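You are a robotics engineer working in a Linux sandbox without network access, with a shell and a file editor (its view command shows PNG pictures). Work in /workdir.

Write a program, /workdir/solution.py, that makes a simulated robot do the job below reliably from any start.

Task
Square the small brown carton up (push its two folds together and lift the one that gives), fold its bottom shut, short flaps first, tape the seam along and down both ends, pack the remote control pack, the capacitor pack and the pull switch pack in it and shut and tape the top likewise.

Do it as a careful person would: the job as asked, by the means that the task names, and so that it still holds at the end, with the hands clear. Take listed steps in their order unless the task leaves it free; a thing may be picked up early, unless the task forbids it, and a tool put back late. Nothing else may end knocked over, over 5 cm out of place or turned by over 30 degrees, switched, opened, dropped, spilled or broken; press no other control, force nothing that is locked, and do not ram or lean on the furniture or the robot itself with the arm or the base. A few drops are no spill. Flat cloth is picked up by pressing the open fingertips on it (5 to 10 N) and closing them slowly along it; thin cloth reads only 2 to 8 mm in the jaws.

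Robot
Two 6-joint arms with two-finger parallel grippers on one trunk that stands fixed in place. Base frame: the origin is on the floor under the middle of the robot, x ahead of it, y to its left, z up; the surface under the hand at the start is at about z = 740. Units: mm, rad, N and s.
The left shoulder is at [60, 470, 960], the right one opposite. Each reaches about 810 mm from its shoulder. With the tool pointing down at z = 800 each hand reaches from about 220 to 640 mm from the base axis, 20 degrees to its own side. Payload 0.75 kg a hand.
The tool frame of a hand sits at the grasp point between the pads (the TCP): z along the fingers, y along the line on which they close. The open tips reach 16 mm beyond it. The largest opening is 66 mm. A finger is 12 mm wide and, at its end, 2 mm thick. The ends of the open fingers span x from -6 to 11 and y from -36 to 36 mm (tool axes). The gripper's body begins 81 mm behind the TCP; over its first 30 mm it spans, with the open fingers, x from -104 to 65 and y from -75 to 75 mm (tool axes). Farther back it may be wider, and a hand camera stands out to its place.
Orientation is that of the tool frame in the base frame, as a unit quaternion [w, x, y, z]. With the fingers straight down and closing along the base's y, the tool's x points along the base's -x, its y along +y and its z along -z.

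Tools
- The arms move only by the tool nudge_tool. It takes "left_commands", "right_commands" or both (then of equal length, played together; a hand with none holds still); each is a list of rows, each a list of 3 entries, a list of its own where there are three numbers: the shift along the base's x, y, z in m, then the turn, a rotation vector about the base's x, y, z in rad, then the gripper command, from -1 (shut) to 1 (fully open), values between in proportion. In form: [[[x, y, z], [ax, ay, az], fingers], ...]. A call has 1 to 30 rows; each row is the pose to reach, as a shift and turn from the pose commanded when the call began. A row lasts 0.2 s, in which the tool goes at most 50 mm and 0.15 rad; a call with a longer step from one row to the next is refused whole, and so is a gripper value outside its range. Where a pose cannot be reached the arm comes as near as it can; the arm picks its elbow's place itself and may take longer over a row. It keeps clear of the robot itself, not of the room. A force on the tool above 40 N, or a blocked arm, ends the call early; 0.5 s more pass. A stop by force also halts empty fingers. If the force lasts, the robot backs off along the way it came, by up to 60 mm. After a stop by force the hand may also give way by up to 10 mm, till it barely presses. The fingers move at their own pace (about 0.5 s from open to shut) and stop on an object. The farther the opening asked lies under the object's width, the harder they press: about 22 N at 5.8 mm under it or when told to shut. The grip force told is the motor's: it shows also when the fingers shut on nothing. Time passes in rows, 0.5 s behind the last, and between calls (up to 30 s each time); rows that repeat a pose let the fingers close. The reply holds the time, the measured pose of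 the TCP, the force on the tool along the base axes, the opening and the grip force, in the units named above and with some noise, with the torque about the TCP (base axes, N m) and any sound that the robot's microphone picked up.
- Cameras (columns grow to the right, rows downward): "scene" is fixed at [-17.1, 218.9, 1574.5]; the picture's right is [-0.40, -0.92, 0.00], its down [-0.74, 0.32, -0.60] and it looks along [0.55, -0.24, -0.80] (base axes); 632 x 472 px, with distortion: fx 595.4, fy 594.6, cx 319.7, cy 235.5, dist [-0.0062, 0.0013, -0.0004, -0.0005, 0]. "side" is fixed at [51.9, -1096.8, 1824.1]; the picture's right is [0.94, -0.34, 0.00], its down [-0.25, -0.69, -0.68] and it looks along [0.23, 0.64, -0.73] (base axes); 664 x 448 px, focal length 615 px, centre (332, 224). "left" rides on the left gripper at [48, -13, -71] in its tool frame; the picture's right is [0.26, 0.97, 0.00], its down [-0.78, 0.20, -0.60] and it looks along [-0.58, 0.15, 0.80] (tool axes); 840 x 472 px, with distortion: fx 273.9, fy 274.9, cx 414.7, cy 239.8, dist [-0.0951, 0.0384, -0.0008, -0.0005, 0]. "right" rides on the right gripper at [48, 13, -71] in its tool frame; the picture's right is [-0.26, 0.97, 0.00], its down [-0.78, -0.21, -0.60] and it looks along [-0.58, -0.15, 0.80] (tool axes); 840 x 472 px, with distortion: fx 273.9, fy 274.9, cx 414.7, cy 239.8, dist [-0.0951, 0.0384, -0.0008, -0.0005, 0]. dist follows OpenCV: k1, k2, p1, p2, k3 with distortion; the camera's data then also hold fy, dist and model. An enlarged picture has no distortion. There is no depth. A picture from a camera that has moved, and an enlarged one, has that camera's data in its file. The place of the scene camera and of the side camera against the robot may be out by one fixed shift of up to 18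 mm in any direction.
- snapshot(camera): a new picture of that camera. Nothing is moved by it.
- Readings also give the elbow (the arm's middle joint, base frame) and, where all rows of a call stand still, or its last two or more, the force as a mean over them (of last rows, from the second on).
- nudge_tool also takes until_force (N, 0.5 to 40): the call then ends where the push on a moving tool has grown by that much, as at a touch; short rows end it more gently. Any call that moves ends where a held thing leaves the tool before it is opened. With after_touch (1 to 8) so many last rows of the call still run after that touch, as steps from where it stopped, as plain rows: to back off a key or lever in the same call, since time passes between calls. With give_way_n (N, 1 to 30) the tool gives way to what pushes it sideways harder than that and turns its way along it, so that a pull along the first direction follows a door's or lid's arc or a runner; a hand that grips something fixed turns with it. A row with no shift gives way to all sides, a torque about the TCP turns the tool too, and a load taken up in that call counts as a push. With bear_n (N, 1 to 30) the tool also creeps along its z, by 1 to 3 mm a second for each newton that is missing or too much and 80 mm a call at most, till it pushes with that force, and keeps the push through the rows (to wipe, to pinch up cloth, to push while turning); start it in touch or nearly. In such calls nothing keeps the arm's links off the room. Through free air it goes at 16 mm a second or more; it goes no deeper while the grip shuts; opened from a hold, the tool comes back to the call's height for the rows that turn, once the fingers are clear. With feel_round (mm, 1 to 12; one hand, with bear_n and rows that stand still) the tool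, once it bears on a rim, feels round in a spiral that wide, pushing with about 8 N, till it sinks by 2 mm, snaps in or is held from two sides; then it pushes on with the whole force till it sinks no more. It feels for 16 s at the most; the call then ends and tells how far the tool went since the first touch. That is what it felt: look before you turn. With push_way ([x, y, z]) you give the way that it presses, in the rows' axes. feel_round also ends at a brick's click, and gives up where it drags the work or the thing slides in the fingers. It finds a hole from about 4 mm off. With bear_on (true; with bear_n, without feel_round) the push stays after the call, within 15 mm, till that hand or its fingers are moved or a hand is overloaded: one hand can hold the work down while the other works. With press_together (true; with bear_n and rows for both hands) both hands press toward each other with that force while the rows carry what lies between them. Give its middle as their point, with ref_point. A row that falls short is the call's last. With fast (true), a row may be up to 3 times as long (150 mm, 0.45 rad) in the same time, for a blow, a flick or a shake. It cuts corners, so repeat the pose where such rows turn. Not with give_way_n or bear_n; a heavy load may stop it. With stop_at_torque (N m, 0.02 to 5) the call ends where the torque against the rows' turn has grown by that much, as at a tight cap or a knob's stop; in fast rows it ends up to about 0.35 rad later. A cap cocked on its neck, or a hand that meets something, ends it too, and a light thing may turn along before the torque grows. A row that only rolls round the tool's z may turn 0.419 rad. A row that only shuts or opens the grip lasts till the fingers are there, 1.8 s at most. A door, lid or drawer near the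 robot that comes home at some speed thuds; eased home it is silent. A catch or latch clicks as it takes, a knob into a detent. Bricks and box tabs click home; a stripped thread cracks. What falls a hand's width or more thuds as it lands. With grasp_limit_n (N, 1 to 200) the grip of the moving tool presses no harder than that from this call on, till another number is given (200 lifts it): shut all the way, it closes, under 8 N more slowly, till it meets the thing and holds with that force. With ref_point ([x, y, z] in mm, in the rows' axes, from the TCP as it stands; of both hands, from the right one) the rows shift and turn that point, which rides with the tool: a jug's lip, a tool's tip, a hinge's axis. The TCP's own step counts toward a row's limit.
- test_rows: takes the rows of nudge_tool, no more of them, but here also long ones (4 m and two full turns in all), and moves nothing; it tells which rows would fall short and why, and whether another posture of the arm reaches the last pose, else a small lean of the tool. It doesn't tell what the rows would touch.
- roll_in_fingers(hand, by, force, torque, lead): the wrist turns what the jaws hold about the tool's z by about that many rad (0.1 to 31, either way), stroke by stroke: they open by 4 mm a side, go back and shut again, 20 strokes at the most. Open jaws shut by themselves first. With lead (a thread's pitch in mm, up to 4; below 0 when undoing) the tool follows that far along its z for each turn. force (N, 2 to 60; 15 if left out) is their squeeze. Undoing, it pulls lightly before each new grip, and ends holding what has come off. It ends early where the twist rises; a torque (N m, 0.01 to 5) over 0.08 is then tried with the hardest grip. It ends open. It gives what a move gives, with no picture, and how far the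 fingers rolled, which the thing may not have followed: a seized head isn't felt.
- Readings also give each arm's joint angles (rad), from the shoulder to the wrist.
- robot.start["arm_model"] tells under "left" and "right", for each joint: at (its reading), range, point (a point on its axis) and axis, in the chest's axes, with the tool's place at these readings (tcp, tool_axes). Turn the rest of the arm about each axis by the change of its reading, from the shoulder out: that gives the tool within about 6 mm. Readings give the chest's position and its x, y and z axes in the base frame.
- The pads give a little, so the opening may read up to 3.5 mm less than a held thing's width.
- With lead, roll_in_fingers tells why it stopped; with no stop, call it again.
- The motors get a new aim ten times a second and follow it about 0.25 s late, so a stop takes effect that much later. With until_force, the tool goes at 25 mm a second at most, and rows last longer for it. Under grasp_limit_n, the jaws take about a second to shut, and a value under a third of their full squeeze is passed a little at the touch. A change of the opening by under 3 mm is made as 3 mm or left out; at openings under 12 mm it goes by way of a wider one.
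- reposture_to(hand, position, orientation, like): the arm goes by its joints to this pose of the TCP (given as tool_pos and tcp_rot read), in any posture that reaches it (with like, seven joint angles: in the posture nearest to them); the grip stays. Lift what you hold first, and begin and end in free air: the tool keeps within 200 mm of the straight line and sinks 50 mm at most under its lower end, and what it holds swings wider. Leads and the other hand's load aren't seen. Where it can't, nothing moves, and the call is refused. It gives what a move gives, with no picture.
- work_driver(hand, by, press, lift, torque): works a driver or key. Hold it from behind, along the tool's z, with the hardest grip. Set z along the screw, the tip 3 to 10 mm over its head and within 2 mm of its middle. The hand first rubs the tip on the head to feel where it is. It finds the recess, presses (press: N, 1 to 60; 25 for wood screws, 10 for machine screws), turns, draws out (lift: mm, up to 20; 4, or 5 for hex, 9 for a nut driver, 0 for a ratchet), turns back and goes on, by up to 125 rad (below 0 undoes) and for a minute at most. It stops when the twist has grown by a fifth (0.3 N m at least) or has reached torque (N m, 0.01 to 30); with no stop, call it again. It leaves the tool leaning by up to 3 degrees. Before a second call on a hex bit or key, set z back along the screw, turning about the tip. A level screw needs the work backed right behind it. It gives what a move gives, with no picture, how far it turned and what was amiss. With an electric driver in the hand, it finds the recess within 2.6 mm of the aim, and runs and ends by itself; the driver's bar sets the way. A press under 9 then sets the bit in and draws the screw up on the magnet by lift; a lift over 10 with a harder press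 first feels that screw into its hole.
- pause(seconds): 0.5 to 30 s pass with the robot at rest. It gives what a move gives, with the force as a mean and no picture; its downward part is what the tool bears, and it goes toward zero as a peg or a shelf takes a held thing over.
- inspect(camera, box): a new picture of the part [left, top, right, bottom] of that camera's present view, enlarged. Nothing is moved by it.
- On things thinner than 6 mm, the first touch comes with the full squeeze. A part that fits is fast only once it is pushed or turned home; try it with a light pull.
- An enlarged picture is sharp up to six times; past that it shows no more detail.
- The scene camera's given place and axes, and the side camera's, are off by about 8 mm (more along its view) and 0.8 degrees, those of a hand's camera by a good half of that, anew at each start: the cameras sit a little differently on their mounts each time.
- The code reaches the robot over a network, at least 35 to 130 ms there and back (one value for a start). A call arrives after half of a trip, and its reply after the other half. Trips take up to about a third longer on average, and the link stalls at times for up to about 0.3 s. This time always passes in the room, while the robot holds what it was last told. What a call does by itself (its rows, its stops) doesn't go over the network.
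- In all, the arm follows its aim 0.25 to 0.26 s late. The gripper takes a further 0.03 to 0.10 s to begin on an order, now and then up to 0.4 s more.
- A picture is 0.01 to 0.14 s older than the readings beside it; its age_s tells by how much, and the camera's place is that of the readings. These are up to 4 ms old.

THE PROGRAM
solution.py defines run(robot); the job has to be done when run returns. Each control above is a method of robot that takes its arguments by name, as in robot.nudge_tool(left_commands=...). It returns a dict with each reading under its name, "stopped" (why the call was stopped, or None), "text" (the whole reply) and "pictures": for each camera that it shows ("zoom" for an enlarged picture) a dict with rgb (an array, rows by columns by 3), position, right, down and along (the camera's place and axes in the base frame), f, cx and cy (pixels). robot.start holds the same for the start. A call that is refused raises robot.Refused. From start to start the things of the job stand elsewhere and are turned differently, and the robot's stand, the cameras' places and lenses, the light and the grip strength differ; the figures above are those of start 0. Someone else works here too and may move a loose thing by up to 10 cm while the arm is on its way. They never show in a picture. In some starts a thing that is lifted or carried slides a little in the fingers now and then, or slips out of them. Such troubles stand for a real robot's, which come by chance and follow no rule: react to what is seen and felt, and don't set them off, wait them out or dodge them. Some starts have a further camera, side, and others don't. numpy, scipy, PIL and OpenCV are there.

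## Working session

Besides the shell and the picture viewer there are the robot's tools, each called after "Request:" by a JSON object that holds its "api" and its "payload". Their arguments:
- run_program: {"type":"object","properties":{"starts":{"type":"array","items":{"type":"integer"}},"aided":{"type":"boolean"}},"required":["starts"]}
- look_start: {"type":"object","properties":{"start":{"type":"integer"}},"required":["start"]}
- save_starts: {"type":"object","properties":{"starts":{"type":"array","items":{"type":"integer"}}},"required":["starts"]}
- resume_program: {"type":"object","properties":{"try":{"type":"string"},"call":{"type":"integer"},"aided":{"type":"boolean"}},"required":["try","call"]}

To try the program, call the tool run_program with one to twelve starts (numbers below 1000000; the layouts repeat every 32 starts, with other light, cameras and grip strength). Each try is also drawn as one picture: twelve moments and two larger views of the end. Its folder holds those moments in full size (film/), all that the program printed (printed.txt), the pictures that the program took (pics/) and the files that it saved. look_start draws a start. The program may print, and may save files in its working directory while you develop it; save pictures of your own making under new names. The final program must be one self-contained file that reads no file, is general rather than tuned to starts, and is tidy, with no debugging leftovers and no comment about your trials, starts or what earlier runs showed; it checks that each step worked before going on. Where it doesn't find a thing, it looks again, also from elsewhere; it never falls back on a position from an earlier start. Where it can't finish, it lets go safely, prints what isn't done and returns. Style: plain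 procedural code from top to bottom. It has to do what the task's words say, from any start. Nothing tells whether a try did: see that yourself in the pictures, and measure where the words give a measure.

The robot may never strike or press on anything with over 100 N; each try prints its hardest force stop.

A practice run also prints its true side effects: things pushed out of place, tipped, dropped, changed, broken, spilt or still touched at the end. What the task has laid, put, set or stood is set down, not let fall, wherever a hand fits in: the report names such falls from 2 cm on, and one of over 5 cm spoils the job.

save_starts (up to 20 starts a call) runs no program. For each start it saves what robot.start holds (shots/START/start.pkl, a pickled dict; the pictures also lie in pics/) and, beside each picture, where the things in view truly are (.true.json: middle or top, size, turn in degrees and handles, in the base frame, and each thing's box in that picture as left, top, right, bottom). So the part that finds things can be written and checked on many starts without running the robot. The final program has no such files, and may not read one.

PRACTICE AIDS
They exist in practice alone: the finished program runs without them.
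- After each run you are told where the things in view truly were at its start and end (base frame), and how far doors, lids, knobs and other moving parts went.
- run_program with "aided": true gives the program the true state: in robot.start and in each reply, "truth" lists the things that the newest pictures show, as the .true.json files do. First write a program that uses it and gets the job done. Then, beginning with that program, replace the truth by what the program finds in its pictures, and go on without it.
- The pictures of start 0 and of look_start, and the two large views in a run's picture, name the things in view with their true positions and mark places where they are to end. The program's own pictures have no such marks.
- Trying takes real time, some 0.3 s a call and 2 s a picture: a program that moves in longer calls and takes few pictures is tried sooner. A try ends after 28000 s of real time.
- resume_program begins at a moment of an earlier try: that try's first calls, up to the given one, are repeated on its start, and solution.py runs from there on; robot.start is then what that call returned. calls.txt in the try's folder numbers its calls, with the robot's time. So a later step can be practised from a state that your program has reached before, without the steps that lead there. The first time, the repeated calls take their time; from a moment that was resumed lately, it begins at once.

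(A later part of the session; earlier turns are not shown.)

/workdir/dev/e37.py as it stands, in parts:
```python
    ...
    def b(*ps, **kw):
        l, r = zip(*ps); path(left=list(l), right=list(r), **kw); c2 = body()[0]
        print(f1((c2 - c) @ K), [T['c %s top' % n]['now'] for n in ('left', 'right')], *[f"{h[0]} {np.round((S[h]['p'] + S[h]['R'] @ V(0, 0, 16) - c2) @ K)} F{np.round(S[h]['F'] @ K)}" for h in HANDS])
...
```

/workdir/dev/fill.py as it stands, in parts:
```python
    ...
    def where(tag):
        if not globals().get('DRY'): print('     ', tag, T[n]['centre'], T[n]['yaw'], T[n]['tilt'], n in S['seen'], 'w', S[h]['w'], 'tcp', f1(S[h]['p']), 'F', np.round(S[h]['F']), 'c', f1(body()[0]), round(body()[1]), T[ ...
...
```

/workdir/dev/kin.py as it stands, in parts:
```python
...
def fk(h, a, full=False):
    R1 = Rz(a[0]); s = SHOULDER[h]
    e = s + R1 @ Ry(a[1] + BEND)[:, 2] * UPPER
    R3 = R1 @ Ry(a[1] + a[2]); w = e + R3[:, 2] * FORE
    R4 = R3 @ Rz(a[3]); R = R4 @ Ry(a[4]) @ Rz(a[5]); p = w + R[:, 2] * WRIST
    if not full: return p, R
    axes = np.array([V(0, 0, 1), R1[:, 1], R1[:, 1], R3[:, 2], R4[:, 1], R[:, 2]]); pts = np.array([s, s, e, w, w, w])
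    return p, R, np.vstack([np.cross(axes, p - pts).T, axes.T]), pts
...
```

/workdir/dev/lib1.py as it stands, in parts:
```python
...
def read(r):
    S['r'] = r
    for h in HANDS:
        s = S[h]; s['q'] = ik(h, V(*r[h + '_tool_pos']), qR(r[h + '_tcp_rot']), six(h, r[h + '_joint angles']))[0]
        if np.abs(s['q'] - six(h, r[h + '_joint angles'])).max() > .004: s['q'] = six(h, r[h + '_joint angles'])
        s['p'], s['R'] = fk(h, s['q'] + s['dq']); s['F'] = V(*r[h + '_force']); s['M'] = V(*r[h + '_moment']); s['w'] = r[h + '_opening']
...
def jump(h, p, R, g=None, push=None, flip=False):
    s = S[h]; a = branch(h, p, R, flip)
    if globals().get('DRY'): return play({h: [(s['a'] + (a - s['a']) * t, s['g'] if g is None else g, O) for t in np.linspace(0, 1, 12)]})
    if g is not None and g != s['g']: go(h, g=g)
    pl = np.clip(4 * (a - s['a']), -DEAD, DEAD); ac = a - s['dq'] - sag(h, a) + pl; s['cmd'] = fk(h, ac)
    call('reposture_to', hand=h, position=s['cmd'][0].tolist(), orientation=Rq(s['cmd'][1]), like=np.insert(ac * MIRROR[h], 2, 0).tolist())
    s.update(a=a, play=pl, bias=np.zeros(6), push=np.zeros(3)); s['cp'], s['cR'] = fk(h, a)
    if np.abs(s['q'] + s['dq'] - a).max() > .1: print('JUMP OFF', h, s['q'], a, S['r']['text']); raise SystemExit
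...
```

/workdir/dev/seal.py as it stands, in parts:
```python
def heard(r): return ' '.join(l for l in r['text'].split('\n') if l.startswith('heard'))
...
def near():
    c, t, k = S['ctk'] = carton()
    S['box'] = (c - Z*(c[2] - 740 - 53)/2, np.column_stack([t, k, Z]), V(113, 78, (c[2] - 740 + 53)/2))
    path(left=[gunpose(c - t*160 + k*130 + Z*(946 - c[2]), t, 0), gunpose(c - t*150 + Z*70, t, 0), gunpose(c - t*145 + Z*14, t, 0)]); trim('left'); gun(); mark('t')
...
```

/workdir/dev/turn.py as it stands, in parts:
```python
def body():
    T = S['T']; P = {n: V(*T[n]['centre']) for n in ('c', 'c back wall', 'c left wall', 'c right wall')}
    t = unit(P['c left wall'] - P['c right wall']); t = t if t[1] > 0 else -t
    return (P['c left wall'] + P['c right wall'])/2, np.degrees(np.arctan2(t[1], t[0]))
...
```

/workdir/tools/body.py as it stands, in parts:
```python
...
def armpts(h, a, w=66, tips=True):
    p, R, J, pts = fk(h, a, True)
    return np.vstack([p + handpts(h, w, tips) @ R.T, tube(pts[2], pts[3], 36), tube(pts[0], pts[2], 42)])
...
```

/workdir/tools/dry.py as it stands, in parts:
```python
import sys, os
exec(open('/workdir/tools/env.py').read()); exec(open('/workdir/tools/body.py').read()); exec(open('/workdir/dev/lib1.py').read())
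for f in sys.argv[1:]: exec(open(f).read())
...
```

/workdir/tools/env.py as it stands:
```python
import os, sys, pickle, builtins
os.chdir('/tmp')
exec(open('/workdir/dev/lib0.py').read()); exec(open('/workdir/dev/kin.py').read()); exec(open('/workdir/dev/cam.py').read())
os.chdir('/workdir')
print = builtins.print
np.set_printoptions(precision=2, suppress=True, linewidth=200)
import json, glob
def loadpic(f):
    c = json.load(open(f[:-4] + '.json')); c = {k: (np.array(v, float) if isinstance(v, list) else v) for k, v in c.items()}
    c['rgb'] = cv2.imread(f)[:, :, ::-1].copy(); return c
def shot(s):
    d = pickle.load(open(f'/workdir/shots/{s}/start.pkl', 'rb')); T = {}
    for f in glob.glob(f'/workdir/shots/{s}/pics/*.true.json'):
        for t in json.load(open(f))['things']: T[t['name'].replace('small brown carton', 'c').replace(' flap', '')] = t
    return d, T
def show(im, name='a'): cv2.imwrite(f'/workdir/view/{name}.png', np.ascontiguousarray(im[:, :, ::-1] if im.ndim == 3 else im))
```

View /workdir/view/a.png

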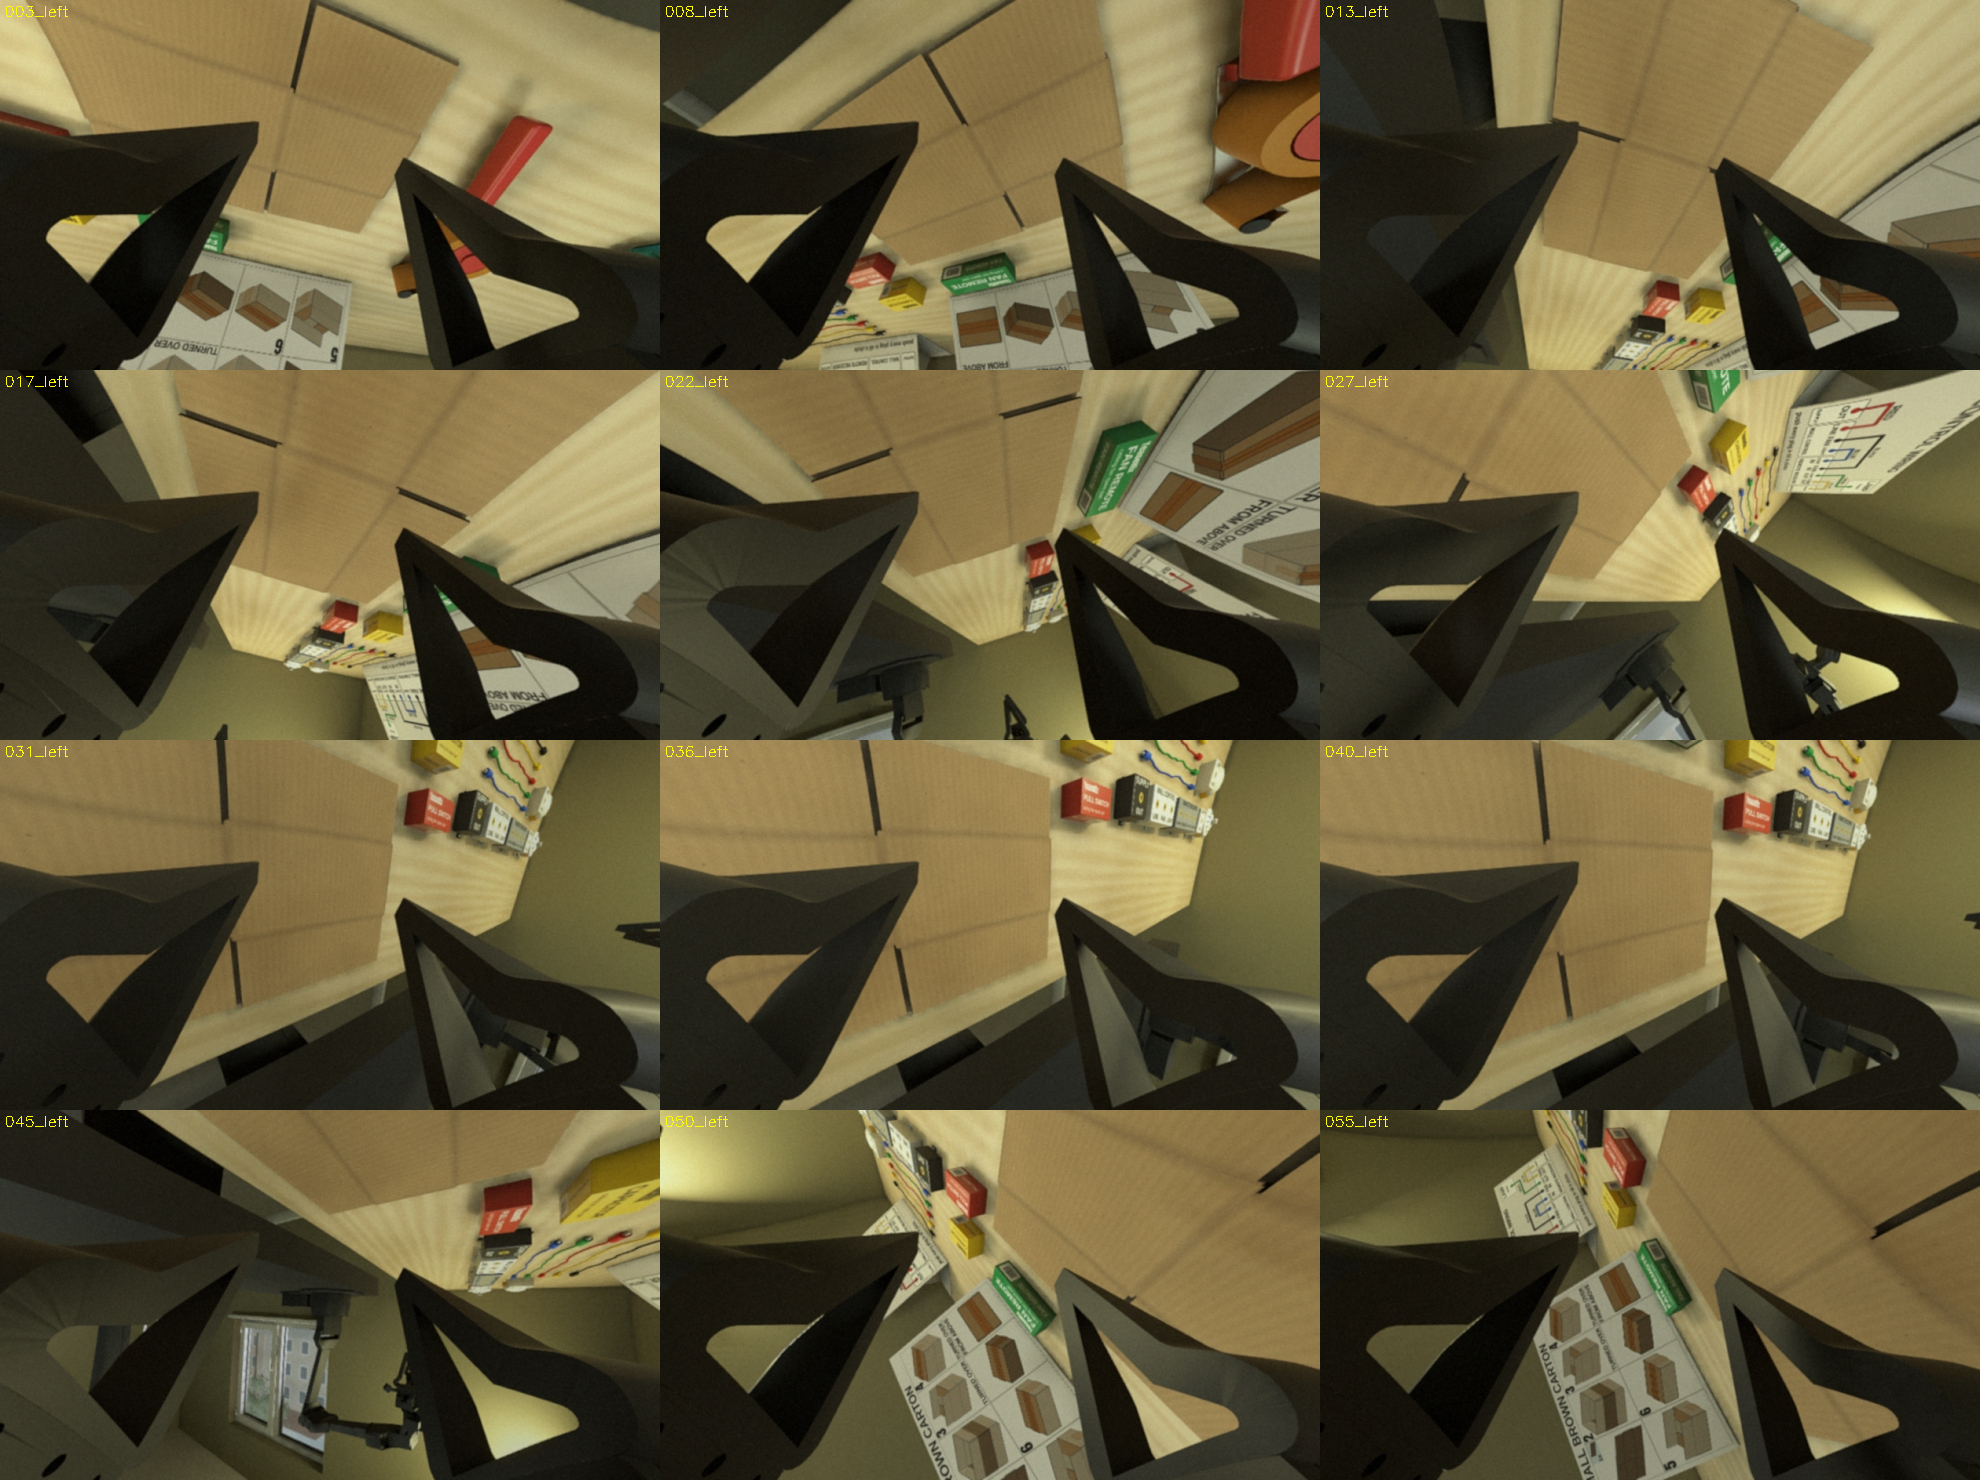

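```bash
cd /workdir
python3 - <<'E'
exec(open('tools/env.py').read())
d,T=shot(24)
for n,t in T.items(): print({k:v for k,v in t.items() if k!='box'})
print(d['arm_model']['left'].keys() if isinstance(d['arm_model']['left'],dict) else d['arm_model']['left'])
for s in range(25):
    d,T=shot(s); print(s, [(n[:6],[int(x) for x in T[n]['centre'][:2]],int(T[n]['yaw'])) for n in ('c back wall','red tape gun','remote control pack','capacitor pack','pull switch pack','carton leaflet') if n in T])
E
```

```text
{'name': 'small brown carton', 'centre': [378.0, 115.0, 742.0], 'size': [220.0, 101.0, 4.0], 'yaw': -90.0, 'tilt': 0, 'foot_top_z': [740.0, 743.0]}
{'name': 'remote control pack', 'centre': [573.0, -40.0, 755.0], 'size': [125.0, 50.0, 30.0], 'yaw': -91.0, 'tilt': 0, 'foot_top_z': [740.0, 770.0]}
{'name': 'small brown carton inside', 'top': [333.0, 115.0, 818.0], 'size': [208.0, 138.0], 'yaw': -90.0}
{'name': 'capacitor pack', 'centre': [573.0, -215.0, 759.0], 'size': [75.0, 52.0, 38.0], 'yaw': -88.0, 'tilt': 0, 'foot_top_z': [740.0, 778.0]}
{'name': 'pull switch pack', 'centre': [483.0, -225.0, 757.0], 'size': [85.0, 46.0, 34.0], 'yaw': -91.0, 'tilt': 0, 'foot_top_z': [740.0, 774.0]}
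{'name': 'small brown carton left bottom flap', 'centre': [293.0, 150.0, 748.0], 'handles': [[263.0, 126.0, 749.0]], 'moves': 'turns', 'axis': [0.0, -1.0, 0.03], 'pivot': [331.0, 150.0, 748.0], 'now': 0.0, 'shut_open': [90.0, 0.0]}
{'name': 'small brown carton left wall', 'centre': [378.0, 150.0, 748.0], 'moves': 'turns', 'axis': [-1.0, 0.0, 0.0], 'pivot': [378.0, 75.0, 749.0], 'now': 2.0, 'shut_open': [90.0, 0.0]}
{'name': 'small brown carton front bottom flap', 'centre': [289.0, 115.0, 742.0], 'handles': [[259.0, 151.0, 742.0]], 'moves': 'turns', 'axis': [0.0, 1.0, 0.0], 'pivot': [327.0, 115.0, 742.0], 'now': 0.0, 'shut_open': [90.0, 0.0]}
{'name': 'small brown carton back bottom flap', 'centre': [289.0, -35.0, 751.0], 'handles': [[259.0, -71.0, 751.0]], 'moves': 'turns', 'axis': [0.0, -1.0, 0.0], 'pivot': [327.0, -35.0, 751.0], 'now': 0.0, 'shut_open': [90.0, 0.0]}
{'name': 'small brown carton right bottom flap', 'centre': [293.0, -70.0, 744.0], 'handles': [[263.0, -46.0, 744.0]], 'moves': 'turns', 'axis': [0.0, 1.0, -0.03], 'pivot': [331.0, -70.0, 744.0], 'now': -0.0, 'shut_open': [90.0, 0.0]}
{'name': 'small brown carton back wall', 'centre': [378.0, -35.0, 751.0], 'moves': 'turns', 'axis': [-1.0, 0.0, 0.0], 'pivot': [378.0, -145.0, 749.0], 'now': 178.0, 'shut_open': [90.0, 0.0]}
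{'name': 'small brown carton left top flap', 'centre': [463.0, 150.0, 748.0], 'handles': [[493.0, 150.0, 748.0]], 'moves': 'turns', 'axis': [0.0, 1.0, -0.03], 'pivot': [425.0, 150.0, 748.0], 'now': 0.0, 'shut_open': [90.0, 0.0]}
{'name': 'small brown carton right wall', 'centre': [378.0, -70.0, 744.0], 'moves': 'turns', 'axis': [-1.0, 0.0, 0.0], 'pivot': [378.0, 5.0, 743.0], 'now': 2.0, 'shut_open': [90.0, 0.0]}
{'name': 'small brown carton front top flap', 'centre': [467.0, 115.0, 742.0], 'handles': [[497.0, 115.0, 742.0]], 'moves': 'turns', 'axis': [0.0, -1.0, 0.0], 'pivot': [429.0, 115.0, 742.0], 'now': 0.0, 'shut_open': [90.0, 0.0]}
{'name': 'small brown carton back top flap', 'centre': [467.0, -35.0, 751.0], 'handles': [[497.0, -35.0, 751.0]], 'moves': 'turns', 'axis': [0.0, 1.0, 0.0], 'pivot': [429.0, -35.0, 751.0], 'now': 0.0, 'shut_open': [90.0, 0.0]}
{'name': 'small brown carton right top flap', 'centre': [463.0, -70.0, 744.0], 'handles': [[493.0, -70.0, 744.0]], 'moves': 'turns', 'axis': [0.0, -1.0, 0.03], 'pivot': [425.0, -70.0, 744.0], 'now': -0.0, 'shut_open': [90.0, 0.0]}
dict_keys(['at', 'range', 'point', 'axis', 'slides', 'tcp', 'tool_axes'])Traceback (most recent call last):
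  File "<stdin>", line 6, in <module>
KeyError: 'yaw'
```

```bash
mkdir -p /workdir/src && cd /workdir && cat > src/p1_base.py <<'E'
"""Erects a small carton, tapes its bottom, packs three packs in it and tapes its top.

Units are mm, N and degrees (joint angles in rad), in the robot's base frame.
"""
import cv2
import numpy as np
from scipy.optimize import least_squares
from scipy.spatial.transform import Rotation

# ---------------------------------------------------------------- geometry


def V(*a):
    return np.array(a, float)


O, X, Y, Z = V(0, 0, 0), V(1, 0, 0), V(0, 1, 0), V(0, 0, 1)
TABLE = 740.0
norm = np.linalg.norm


def unit(v):
    return np.asarray(v, float) / norm(v)


def sind(d):
    return np.sin(np.radians(d))


def cosd(d):
    return np.cos(np.radians(d))


def wrap(d, period=360):
    return (d + period / 2) % period - period / 2


def rotvec(v):
    return cv2.Rodrigues(np.asarray(v, float))[0]


def logrot(R):
    return Rotation.from_matrix(R).as_rotvec()


def turn(axis, d):
    return rotvec(unit(axis) * np.radians(d))


def ry(d):
    c, s = cosd(d), sind(d)
    return np.array([[c, 0, s], [0, 1, 0], [-s, 0, c]])


def rz(d):
    c, s = cosd(d), sind(d)
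    return np.array([[c, -s, 0], [s, c, 0], [0, 0, 1]])


def heading(d):
    return V(cosd(d), sind(d), 0)


def frame(z, y):
    """Tool axes with the fingers along z, closing as nearly along y as they can."""
    z = unit(z)
    y = unit(y - z * (y @ z))
    return np.column_stack([np.cross(y, z), y, z])


def lean(d, by, roll=0):
    """Tool axes that point down, leaning `by` toward the level direction d, jaws across d."""
    return frame(unit(d) * sind(by) - Z * cosd(by), np.cross(Z, d)) @ rz(roll)


def grid(*axes):
    return np.stack(np.meshgrid(*axes, indexing='ij'), -1).reshape(-1, len(axes)).astype(float)


# ---------------------------------------------------------------- arm model

HANDS = ('left', 'right')
SIDE = {'left': 1, 'right': -1}
SHOULDER = {'left': V(60, 470, 960), 'right': V(60, -470, 960)}
MIRROR = {'left': V(-1, 1, 1, -1, 1, -1), 'right': V(1, 1, 1, 1, 1, 1)}
UPPER_ARM, ELBOW_BEND, FOREARM, HAND = 305.9, 0.196, 300.0, 199.7
JOINT_MIN = V(-3.054, -1.815, 0.035, -3.054, -1.832, -3.054)
JOINT_MAX = V(3.054, 1.221, 3.106, 3.054, 2.199, 3.054)
STIFFNESS = V(80, 280, 270, 70, 140, 10) * 1000          # N mm / rad
FRICTION = V(.0024, .0117, .0096, .0038, .0043, .0034)   # rad by which a joint trails
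REACH = 598                                              # shoulder to wrist
TIP = V(0, 0, 16)


def forward(h, a):
    """TCP, tool axes, Jacobian and the joints' places for six joint angles."""
    a = np.degrees(a)
    R1 = rz(a[0])
    shoulder = SHOULDER[h]
    elbow = shoulder + R1 @ ry(a[1] + np.degrees(ELBOW_BEND))[:, 2] * UPPER_ARM
    R3 = R1 @ ry(a[1] + a[2])
    wrist = elbow + R3[:, 2] * FOREARM
    R4 = R3 @ rz(a[3])
    R = R4 @ ry(a[4]) @ rz(a[5])
    p = wrist + R[:, 2] * HAND
    axes = np.array([Z, R1[:, 1], R1[:, 1], R3[:, 2], R4[:, 1], R[:, 2]])
    joints = np.array([shoulder, shoulder, elbow, wrist, wrist, wrist])
    return p, R, np.vstack([np.cross(axes, p - joints).T, axes.T]), joints


def tool(h, a):
    return forward(h, a)[:2]


def wrist_reach(h, p, R):
    return norm(p - R[:, 2] * HAND - SHOULDER[h])


def inverse(h, p, R, flipped):
    """Joint angles for a pose, with the wrist bent one way or, flipped, the other."""
    d = p - R[:, 2] * HAND - SHOULDER[h]
    elbow = np.arccos(np.clip((d @ d - UPPER_ARM ** 2 - FOREARM ** 2) / (2 * UPPER_ARM * FOREARM), -1, 1))
    rise = np.arctan2(np.hypot(d[0], d[1]), d[2])
    rise -= np.arctan2(FOREARM * np.sin(elbow), UPPER_ARM + FOREARM * np.cos(elbow))
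    a1, a2, a3 = np.arctan2(d[1], d[0]), rise - ELBOW_BEND, elbow + ELBOW_BEND
    M = (rz(np.degrees(a1)) @ ry(np.degrees(a2 + a3))).T @ R
    s = -1 if flipped else 1
    return V(a1, a2, a3, np.arctan2(s * M[1, 2], s * M[0, 2]), s * np.arccos(np.clip(M[2, 2], -1, 1)),
             np.arctan2(s * M[2, 1], -s * M[2, 0]))


def inverse_near(h, p, R, near):
    """The joint angles for a pose that follow on from `near` without a jump."""
    both = [inverse(h, p, R, flipped) for flipped in (False, True)]
    for a in both:
        a[[3, 5]] = near[[3, 5]] + wrap(a[[3, 5]] - near[[3, 5]], 2 * np.pi)
    return min(both, key=lambda a: np.abs(a - near).sum())


def reachable(h, p, R, a):
    return wrist_reach(h, p, R) < REACH and np.all(a > JOINT_MIN) and np.all(a < JOINT_MAX)


def sag(h, a):
    """How far the arm's own weight turns each joint from its command."""
    p, _, J, joints = forward(h, a)

    def moment(d):
        return np.cross(d, -Z * 1e-6) @ J[3:]
    return (moment(joints[2] - joints[0]) * V(0, 23, 0, 0, 0, 0)
            + moment(joints[3] - joints).diagonal() * V(0, 30.4, 28, 0, 0, 0)
            + moment(p - joints[3]) * V(0, 13.6, 12.5, 38, 18.3, 0))


# ---------------------------------------------------------------- motion
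# A waypoint is (TCP, tool axes, grip, push); None, or a short tuple, keeps what there is.
# The push is a force on the world, made by commanding the soft joints that much too far.

STATE = {}
ARM = {h: {} for h in HANDS}


def call(name, **arguments):
    """One robot call; keeps its readings and what was heard."""
    reply = getattr(STATE['robot'], name)(**arguments)
    if 'left_tool_pos' in reply:
        take_readings(reply)
    STATE['heard'] += ' '.join(line for line in reply['text'].split('\n') if line.startswith('heard'))
    return reply


def take_readings(reply):
    for h, arm in ARM.items():
        w, x, y, z = reply[h + '_tcp_rot']
        told = V(*reply[h + '_joint angles'])[[0, 1, 3, 4, 5, 6]] * MIRROR[h]
        finer = inverse_near(h, V(*reply[h + '_tool_pos']), Rotation.from_quat([x, y, z, w]).as_matrix(), told)
        arm['read'] = finer if np.abs(finer - told).max() < .004 else told
        arm['p'], arm['R'] = tool(h, arm['read'] + arm['offset'])
        arm['opening'], arm['force'] = reply[h + '_opening'], V(*reply[h + '_force'])


def begin(robot):
    STATE.clear()
    STATE.update(robot=robot, heard='')
    for arm in ARM.values():
        arm.clear()
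        arm.update(offset=np.zeros(6), mount=np.zeros(6), grip=1.0, push_at=O, load=0.0, load_at=O)
    take_readings(robot.start)
    for h in HANDS:
        hold_still(h)


def set_aim(h, a, **more):
    ARM[h].update(aim=a, **more)
    ARM[h]['aim_p'], ARM[h]['aim_R'] = tool(h, a)


def reposture(h, a, trail):
    arm = ARM[h]
    command = a - arm['offset'] - sag(h, a) + trail + lead(h, a, O)
    p, R = tool(h, command)
    x, y, z, w = Rotation.from_matrix(R).as_quat()
    reply = call('reposture_to', hand=h, position=p.tolist(), orientation=[float(v) for v in (w, x, y, z)],
                 like=np.insert(command * MIRROR[h], 2, 0).tolist())
    set_aim(h, a, command=(p, R), trail=trail, trim=np.zeros(6), push=O)
    return reply


def hold_still(h):
    """Makes the place where the arm is its aim, with no push."""
    reposture(h, ARM[h]['read'] + ARM[h]['offset'], np.zeros(6))


def lead(h, a, push):
    """The joint offsets that give this push and bear the load in the hand."""
    arm = ARM[h]
    _, R, J, _ = forward(h, a)
    pairs = (push, arm['push_at']), (Z * arm['load'], arm['load_at'])
    return sum(J.T @ np.r_[f, np.cross(R @ r, f)] for f, r in pairs) / STIFFNESS


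def command_rows(h, rows):
    """nudge_tool rows for rows of (joint angles, grip, push), and the arm's state behind them."""
    arm = ARM[h]
    p0, R0 = last_p, last_R = arm['command']
    before, trail = arm['aim'] + lead(h, arm['aim'], arm['push']), arm['trail']
    out = []
    for a, grip, push in rows:
        led = a + lead(h, a, push)
        trail, before = np.clip(trail + 4 * (led - before), -FRICTION, FRICTION), led
        p, R = tool(h, led - arm['offset'] - sag(h, a) + trail + arm['trim'])
        step, spin = p - last_p, logrot(R @ last_R.T)
        last_p = last_p + step * min(1, 49.5 / (norm(step) + 1e-9))
        last_R = rotvec(spin * min(1, .148 / (norm(spin) + 1e-9))) @ last_R
        out.append([((last_p - p0) / 1000).tolist(), logrot(last_R @ R0.T).tolist(), float(grip)])
    return out, dict(a=a, command=(last_p, last_R), trail=trail, grip=grip, push=push)


def play(rows, **options):
    for i in range(0, len(next(iter(rows.values()))), 30):
        made = {h: command_rows(h, rows[h][i:i + 30]) for h in rows}
        reply = call('nudge_tool', **{h + '_commands': made[h][0] for h in rows}, **options)
        for h in rows:
            set_aim(h, **made[h][1])
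        if reply['stopped']:
            for h in HANDS:
                hold_still(h)
            raise RuntimeError('an arm was stopped: ' + str(reply['stopped']))


def plan_rows(ways, step, spin, by_joints):
    """Rows of (joint angles, grip, push) that take the hands through their waypoints together."""
    now = {h: (ARM[h]['aim_p'], ARM[h]['aim_R'], ARM[h]['grip'], ARM[h]['push']) for h in ways}
    angles = {h: ARM[h]['aim'] for h in ways}
    rows = {h: [] for h in ways}
    for goals in zip(*ways.values()):
        goal = {h: tuple(old if new is None else new for old, new in zip(now[h], tuple(g) + (None,) * 3))
                for h, g in zip(ways, goals)}
        tracks, count = {}, 1
        for h in ways:
            (p0, R0), (p1, R1) = now[h][:2], goal[h][:2]
            track = [angles[h]]
            end = inverse(h, p1, R1, angles[h][4] < 0)
            for u in np.linspace(0, 1, 13)[1:]:
                if by_joints:
                    a = angles[h] + (end - angles[h]) * u
                    p, R = (p1, R1) if u == 1 else tool(h, a)
                else:
                    p, R = p0 + (p1 - p0) * u, rotvec(logrot(R1 @ R0.T) * u) @ R0
                    a = inverse_near(h, p, R, track[-1])
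                if not reachable(h, p, R, a):
                    raise RuntimeError('the %s arm cannot reach %s' % (h, np.round(p)))
                pa, Ra = tool(h, track[-1])
                need = max(norm(p - pa) / step, norm(logrot(R @ Ra.T)) / spin, np.abs(a - track[-1]).max() / .16)
                count = max(count, int(np.ceil(12 * need - 1e-3)))
                track.append(a)
            tracks[h] = np.array(track)
        for h in ways:
            for u in np.arange(1, count + 1) / count:
                angles[h] = V(*[np.interp(u * 12, range(13), column) for column in tracks[h].T])
                rows[h].append((angles[h], goal[h][2], now[h][3] + (goal[h][3] - now[h][3]) * u))
        now = goal
    return rows


def move(left=None, right=None, step=30, spin=.11, dwell=0, by_joints=False, **options):
    """Takes one hand or both through lists of waypoints, at `step` mm a row at the most."""
    ways = {h: way for h, way in zip(HANDS, (left, right)) if way}
    rows = plan_rows(ways, step, spin, by_joints)
    play({h: r + r[-1:] * dwell for h, r in rows.items()}, **options)


def go(h, *waypoints, **options):
    move(**{h: list(waypoints)}, **options)


def both(*pairs, **options):
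    move([pair[0] for pair in pairs], [pair[1] for pair in pairs], **options)


def shift(h, d, **options):
    go(h, (ARM[h]['aim_p'] + d, None, None, O), **options)


def set_grip(h, grip, dwell=1, **options):
    go(h, (None, None, grip), dwell=dwell, **options)


def swing(h, p, R, grip=None, push=None, flipped=False):
    """Goes to a pose in free air by the joints, whatever posture the arm is in."""
    arm = ARM[h]
    a = inverse(h, p, R, flipped)
    if not reachable(h, p, R, a):
        raise RuntimeError('the %s arm cannot reach %s' % (h, np.round(p)))
    if grip is not None and grip != arm['grip']:
        set_grip(h, grip, 0)
    reply = reposture(h, a, np.clip(4 * (a - arm['aim']), -FRICTION, FRICTION))
    if reply['stopped'] or np.abs(arm['read'] + arm['offset'] - a).max() > .1:
        hold_still(h)
        raise RuntimeError('the %s arm did not get to %s' % (h, np.round(p)))


def settle(*hands):
    """Corrects what the arms, in free air, are short of their aims."""
    hands = [h for h in hands if norm(ARM[h]['p'] - ARM[h]['aim_p']) > 1.5]
    for h in hands:
        arm = ARM[h]
        error = arm['aim'] - arm['offset'] - arm['read']
        taken_up = np.sign(error) * FRICTION * np.where(error * arm['trail'] > 0, 1, .7)
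        arm['trail'] = np.where(np.abs(error) > .002, taken_up, arm['trail'])
        arm['trim'] = arm['trim'] + error * .7
    if hands:
        play({h: [(ARM[h]['aim'], ARM[h]['grip'], ARM[h]['push'])] for h in hands})


def wait(seconds):
    call('pause', seconds=seconds)


E
cat > tools/env2.py <<'E'
import os, sys, pickle, glob, json
os.chdir('/workdir')
for _f in sorted(glob.glob('/workdir/src/p[0-9]_*.py')): exec(compile(open(_f).read(), _f, 'exec'))
np.set_printoptions(precision=2, suppress=True, linewidth=200)
def short(n): return n.replace('small brown carton', 'c').replace(' flap', '')
def shot(s):
    d = pickle.load(open(f'/workdir/shots/{s}/start.pkl', 'rb')); T = {}
    for f in glob.glob(f'/workdir/shots/{s}/pics/*.true.json'):
        for t in json.load(open(f))['things']: T[short(t['name'])] = t
    return d, T
def show(im, name='a'): cv2.imwrite(f'/workdir/view/{name}.png', np.ascontiguousarray(im[:, :, ::-1] if im.ndim == 3 else im))
def tile(ims, cols, w):
    ims = [cv2.resize(i if i.ndim == 3 else np.dstack([i]*3), (w, int(w*ims[0].shape[0]/ims[0].shape[1])), interpolation=cv2.INTER_AREA) for i in ims]
    ims += [ims[0]*0]*(-len(ims) % cols)
    return np.vstack([np.hstack(ims[i:i+cols]) for i in range(0, len(ims), cols)])
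E
cat > /tmp/poses.py <<'E'
exec(open('/workdir/tools/env2.py').read())
boxp = lambda lo, hi: grid(*zip(lo, hi))
exec(open('/workdir/tools/body.py').read().replace('fk(h, a, True)', 'forward(h, a)'))
h='right'
al, dn = unit(V(-.58,-.15,.80)), unit(V(-.78,-.21,-.60)); dn = unit(dn-al*(dn@al)); rt=np.cross(dn,al); C=np.column_stack([rt,dn,al]); cp=V(48,13,-71)
def aimR(d, up, above):
    M = frame(d, -up); M = M @ turn(X, -above)   # camera axes
    return M @ C.T
rng=np.random.default_rng(0)
cen=V(380,30,748)
pts=cen+np.c_[grid(np.linspace(-127,127,4),(-185,185)),np.zeros(8)]; pts=np.vstack([pts,cen+np.c_[grid((-127,127),(-100,-35,35,100)),np.zeros(8)]])
def obs(a,th):
    p,R=tool(h,a+th[:6]); P=p+R@(cp+th[6:9]); M=R@rotvec(th[9:12])@C
    Q=(pts-cen)@rz(np.degrees(th[14])).T+cen+V(th[12],th[13],0); d=(Q-P)@M; return 274*d[:,:2]/d[:,2:], d[:,2]
cands=[]
while len(cands)<900:
    P=V(rng.uniform(230,500),rng.uniform(-260,40),rng.uniform(1000,1130)); d=unit(cen-P); az=rng.uniform(-180,180)
    if -d[2]<cosd(40): continue
    R=aimR(d,heading(az),20); p=P-R@cp; fl=rng.random()<.4; a=inverse(h,p,R,fl)
    if not reachable(h,p,R,a) or wrist_reach(h,p,R)>560 or wrist_reach(h,p,R)<240 or abs(a[4])<.45 or np.any(a<JOINT_MIN+.45) or np.any(a>JOINT_MAX-.45): continue
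    B=armpts(h,a,0)
    if B[:,2].min()<900 or B[:,0].max()>560 or (p-R[:,2]*HAND)[0]<170: continue
    uv,z=obs(a,np.zeros(15))
    vis=(z>0)&(abs(uv[:,0])<400)&(abs(uv[:,1])<225)&(uv[:,1]<-55+.45*abs(uv[:,0]))
    if vis.sum()<11: continue
    J=np.array([((obs(a,e*1e-4)[0]-uv)[vis]/1e-4).ravel() for e in np.eye(15)]).T
    N=np.eye(len(J))*.8**2+J[:,:6]@J[:,:6].T*np.radians(.12)**2
    cands.append((P,az,fl,a,J.T@np.linalg.solve(N,J),vis.sum()))
prior=np.diag(1/np.r_[np.radians([1,.6,.7,2.5,1.2,2.5]),4,4,4,np.radians([.45]*3),5,5,np.radians(1)]**2)
work=[inverse(h,V(*p),R,f) for p,R,f in (((380,-150,760),lean(Y,11),0),((380,-100,850),frame(Y,X),1),((380,-100,850),frame(Y,Z),1),((380,50,870),lean(Y,40,180),0),((570,-80,770),lean(Y,30),0),((260,-60,900),lean(heading(42),15,-90),0))]
G=[np.c_[forward(h,a)[2][:3],np.zeros((3,9))] for a in work]
for g,a in zip(G,work): p=tool(h,a)[0]; g[0,12]=g[1,13]=-1; g[:,14]=-np.cross(Z,p-cen)
def cost(I): S_=np.linalg.inv(I); return np.sqrt(np.mean([np.trace(g@S_@g.T) for g in G]))
sel=[]
for n in range(7):
    I=prior+sum(cands[i][4] for i in sel); sel.append(int(np.argmin([cost(I+c[4]) for c in cands])))
    for it in range(2):
        for j in range(len(sel)):
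            I=prior+sum(cands[i][4] for k,i in enumerate(sel) if k!=j); sel[j]=int(np.argmin([cost(I+c[4])+(9 if i in sel[:j]+sel[j+1:] else 0) for i,c in enumerate(cands)]))
    I=prior+sum(cands[i][4] for i in sel); print(n+1,round(cost(I),2), np.degrees(np.sqrt(np.diag(np.linalg.inv(I)))[:6]))
    if n in (4,5,6):
        for i in sel: c=cands[i]; print('   ',np.round(c[0]),round(c[1]),c[2],np.round(np.degrees(c[3])),c[5])
E
python3 /tmp/poses.py
```

```text
1 7.3 [0.59 0.45 0.6  0.6  0.73 0.87]
2 3.37 [0.44 0.42 0.44 0.24 0.29 0.68]
3 2.57 [0.42 0.28 0.29 0.17 0.11 0.59]
4 2.21 [0.41 0.25 0.25 0.15 0.1  0.54]
5 1.99 [0.41 0.23 0.23 0.12 0.08 0.52]
    [ 426. -190. 1023.] 71 True [  24.   14.  112. -112.  -52.  -95.] 11
    [ 297.  -50. 1057.] 8 True [ 72.  13.  97. 147. -48.  70.] 11
    [ 238.  -22. 1117.] 177 False [63. 25. 57.  0. 88. 51.] 12
    [ 362. -227. 1062.] 158 False [22. 13. 97. 48. 74.  3.] 12
    [ 279.   38. 1111.] 12 False [  77.   31.   58.  -31.   82. -128.] 11
6 1.83 [0.41 0.21 0.21 0.11 0.07 0.51]
    [ 426. -190. 1023.] 71 True [  24.   14.  112. -112.  -52.  -95.] 11
    [ 297.  -50. 1057.] 8 True [ 72.  13.  97. 147. -48.  70.] 11
    [ 238.  -22. 1117.] 177 False [63. 25. 57.  0. 88. 51.] 12
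    [ 362. -227. 1062.] 158 False [22. 13. 97. 48. 74.  3.] 12
    [ 279.   38. 1111.] 12 False [  77.   31.   58.  -31.   82. -128.] 11
    [ 490. -187. 1107.] -39 False [  34.   24.   61.   18.   85. -124.] 11
7 1.71 [0.41 0.2  0.2  0.11 0.07 0.5 ]
    [ 426. -190. 1023.] 71 True [  24.   14.  112. -112.  -52.  -95.] 11
    [ 297.  -50. 1057.] 8 True [ 72.  13.  97. 147. -48.  70.] 11
    [ 231. -150. 1088.] -174 False [ 52.  -3. 103.  15.  57.  27.] 12
    [ 412. -178. 1016.] 122 False [23. 26. 93. 58. 70. 31.] 11
    [ 279.   38. 1111.] 12 False [  77.   31.   58.  -31.   82. -128.] 11
    [ 490. -187. 1107.] -39 False [  34.   24.   61.   18.   85. -124.] 11
    [ 238.  -22. 1117.] 177 False [63. 25. 57.  0. 88. 51.] 12
```

```bash
cd /workdir && df -h /workdir | tail -1; du -sh runs; cat > src/dev0.py <<'E'
# ---- dev hooks (not in the final program)
import builtins, pickle, time, copy
LOG = open('log.txt', 'w')
def print(*a, **k): builtins.print(*a, file=LOG, flush=True)
DEV = dict(n=0, T={}, seen=[], pics=[], clock=0, t0=time.time())
def _short(n): return n.replace('small brown carton', 'c').replace(' flap', '')
def _truth(r):
    if 'truth' in r:
        for t in r['truth']: DEV['T'][_short(t['name'])] = t
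        DEV['seen'] = [_short(t['name']) for t in r['truth']]
    if 'clock' in r: DEV['clock'] = r['clock']
_call = call
def call(name, **k):
    r = _call(name, **k); DEV['n'] += 1; _truth(r)
    if r.get('stopped'): print('   STOP', DEV['n'], str(r['stopped'])[:100])
    for l in r['text'].split('\n'):
        if l.startswith('heard') and l.replace('rip', '').replace('snap', '').strip(', ') != 'heard:': print('   ', DEV['n'], l)
    if name in ('snapshot', 'inspect'):
        pic = next(iter(r['pictures'].values()))
        DEV['pics'].append(dict(n=DEV['n'], cam=k['camera'], meta={a: b for a, b in pic.items() if a != 'rgb'}, arms=copy.deepcopy(ARM), T=dict(DEV['T']), seen=DEV['seen'], tag=DEV.get('tag'), state=copy.deepcopy({a: b for a, b in STATE.items() if a not in ('robot', 'views')})))
    return r
def dump(): pickle.dump(DEV['pics'], open('pics.pkl', 'wb'))
def mark(name):
    pickle.dump((ARM, {k: v for k, v in STATE.items() if k != 'robot'}, {k: v for k, v in DEV.items() if k != 'pics'}), open(name + '.pkl', 'wb')); dump()
    print('MARK', name, 'call', DEV['n'], 't', round(DEV['clock']), 'real', round(time.time() - DEV['t0']))
def resume(robot, f):
    a, s, d = pickle.load(open('/workdir/runs/' + f, 'rb'))
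    for h in HANDS: ARM[h].update(a[h])
    STATE.update(s, robot=robot); DEV.update(d, t0=time.time())
    if 'left_tool_pos' in robot.start: take_readings(robot.start)
def f0(v): return np.round(np.asarray(v, float)).astype(int).tolist()
def f1(v): return np.round(np.asarray(v, float), 1).tolist()
E
cat > src/x1.py <<'E'
def aim_camera(h, eye, target, up):
    s = -SIDE[h]
    along, down = V(-.58, -.15 * s, .80), V(-.78, -.21 * s, -.60)
    R = frame(target - eye, -up) @ turn(X, -20) @ frame(along, down).T
    return eye - R @ V(48, 13 * s, -71), R
def run(robot):
    begin(robot); _truth(robot.start); T = DEV['T']
    park = lambda h: swing(h, V(300, SIDE[h] * 430, 1040), lean(X, 0), -1)
    for h in HANDS: park(h)
    for c in ('scene', 'side'):
        if c in robot.start['pictures']: call('snapshot', camera=c)
    cen = (V(*T['c left wall']['centre']) + V(*T['c right wall']['centre'])) / 2
    for h in HANDS:
        s = SIDE[h]
        for x, y, z, up, fl in ((362, 227, 1062, 158, 0), (238, 22, 1117, 177, 0), (412, 178, 1016, 122, 0), (490, 187, 1107, -39, 0), (279, -38, 1111, 12, 0), (297, 50, 1057, 8, 1), (426, 190, 1023, 71, 1), (380, 190, 960, -90, 0), (350, 210, 950, 100, 0)):
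            try:
                swing(h, *aim_camera(h, V(x, s * y, z), cen, heading(-s * up)), flipped=fl); call('snapshot', camera=h)
            except (RuntimeError, robot.Refused) as e: print(h, x, y, e)
        park(h)
    mark('a')
E
cat > tools/b.sh <<'E'
#!/bin/bash
# b.sh files... : dev build = src/p*.py + dev0 + files
cd /workdir; cat src/p[0-9]_*.py src/dev0.py "$@" > solution.py; python3 -m py_compile solution.py && echo ok
E
chmod +x tools/b.sh; tools/b.sh src/x1.py
```

```text
/dev/vda        252G  2.3G   79G   3% /
620M	runs
ok
```

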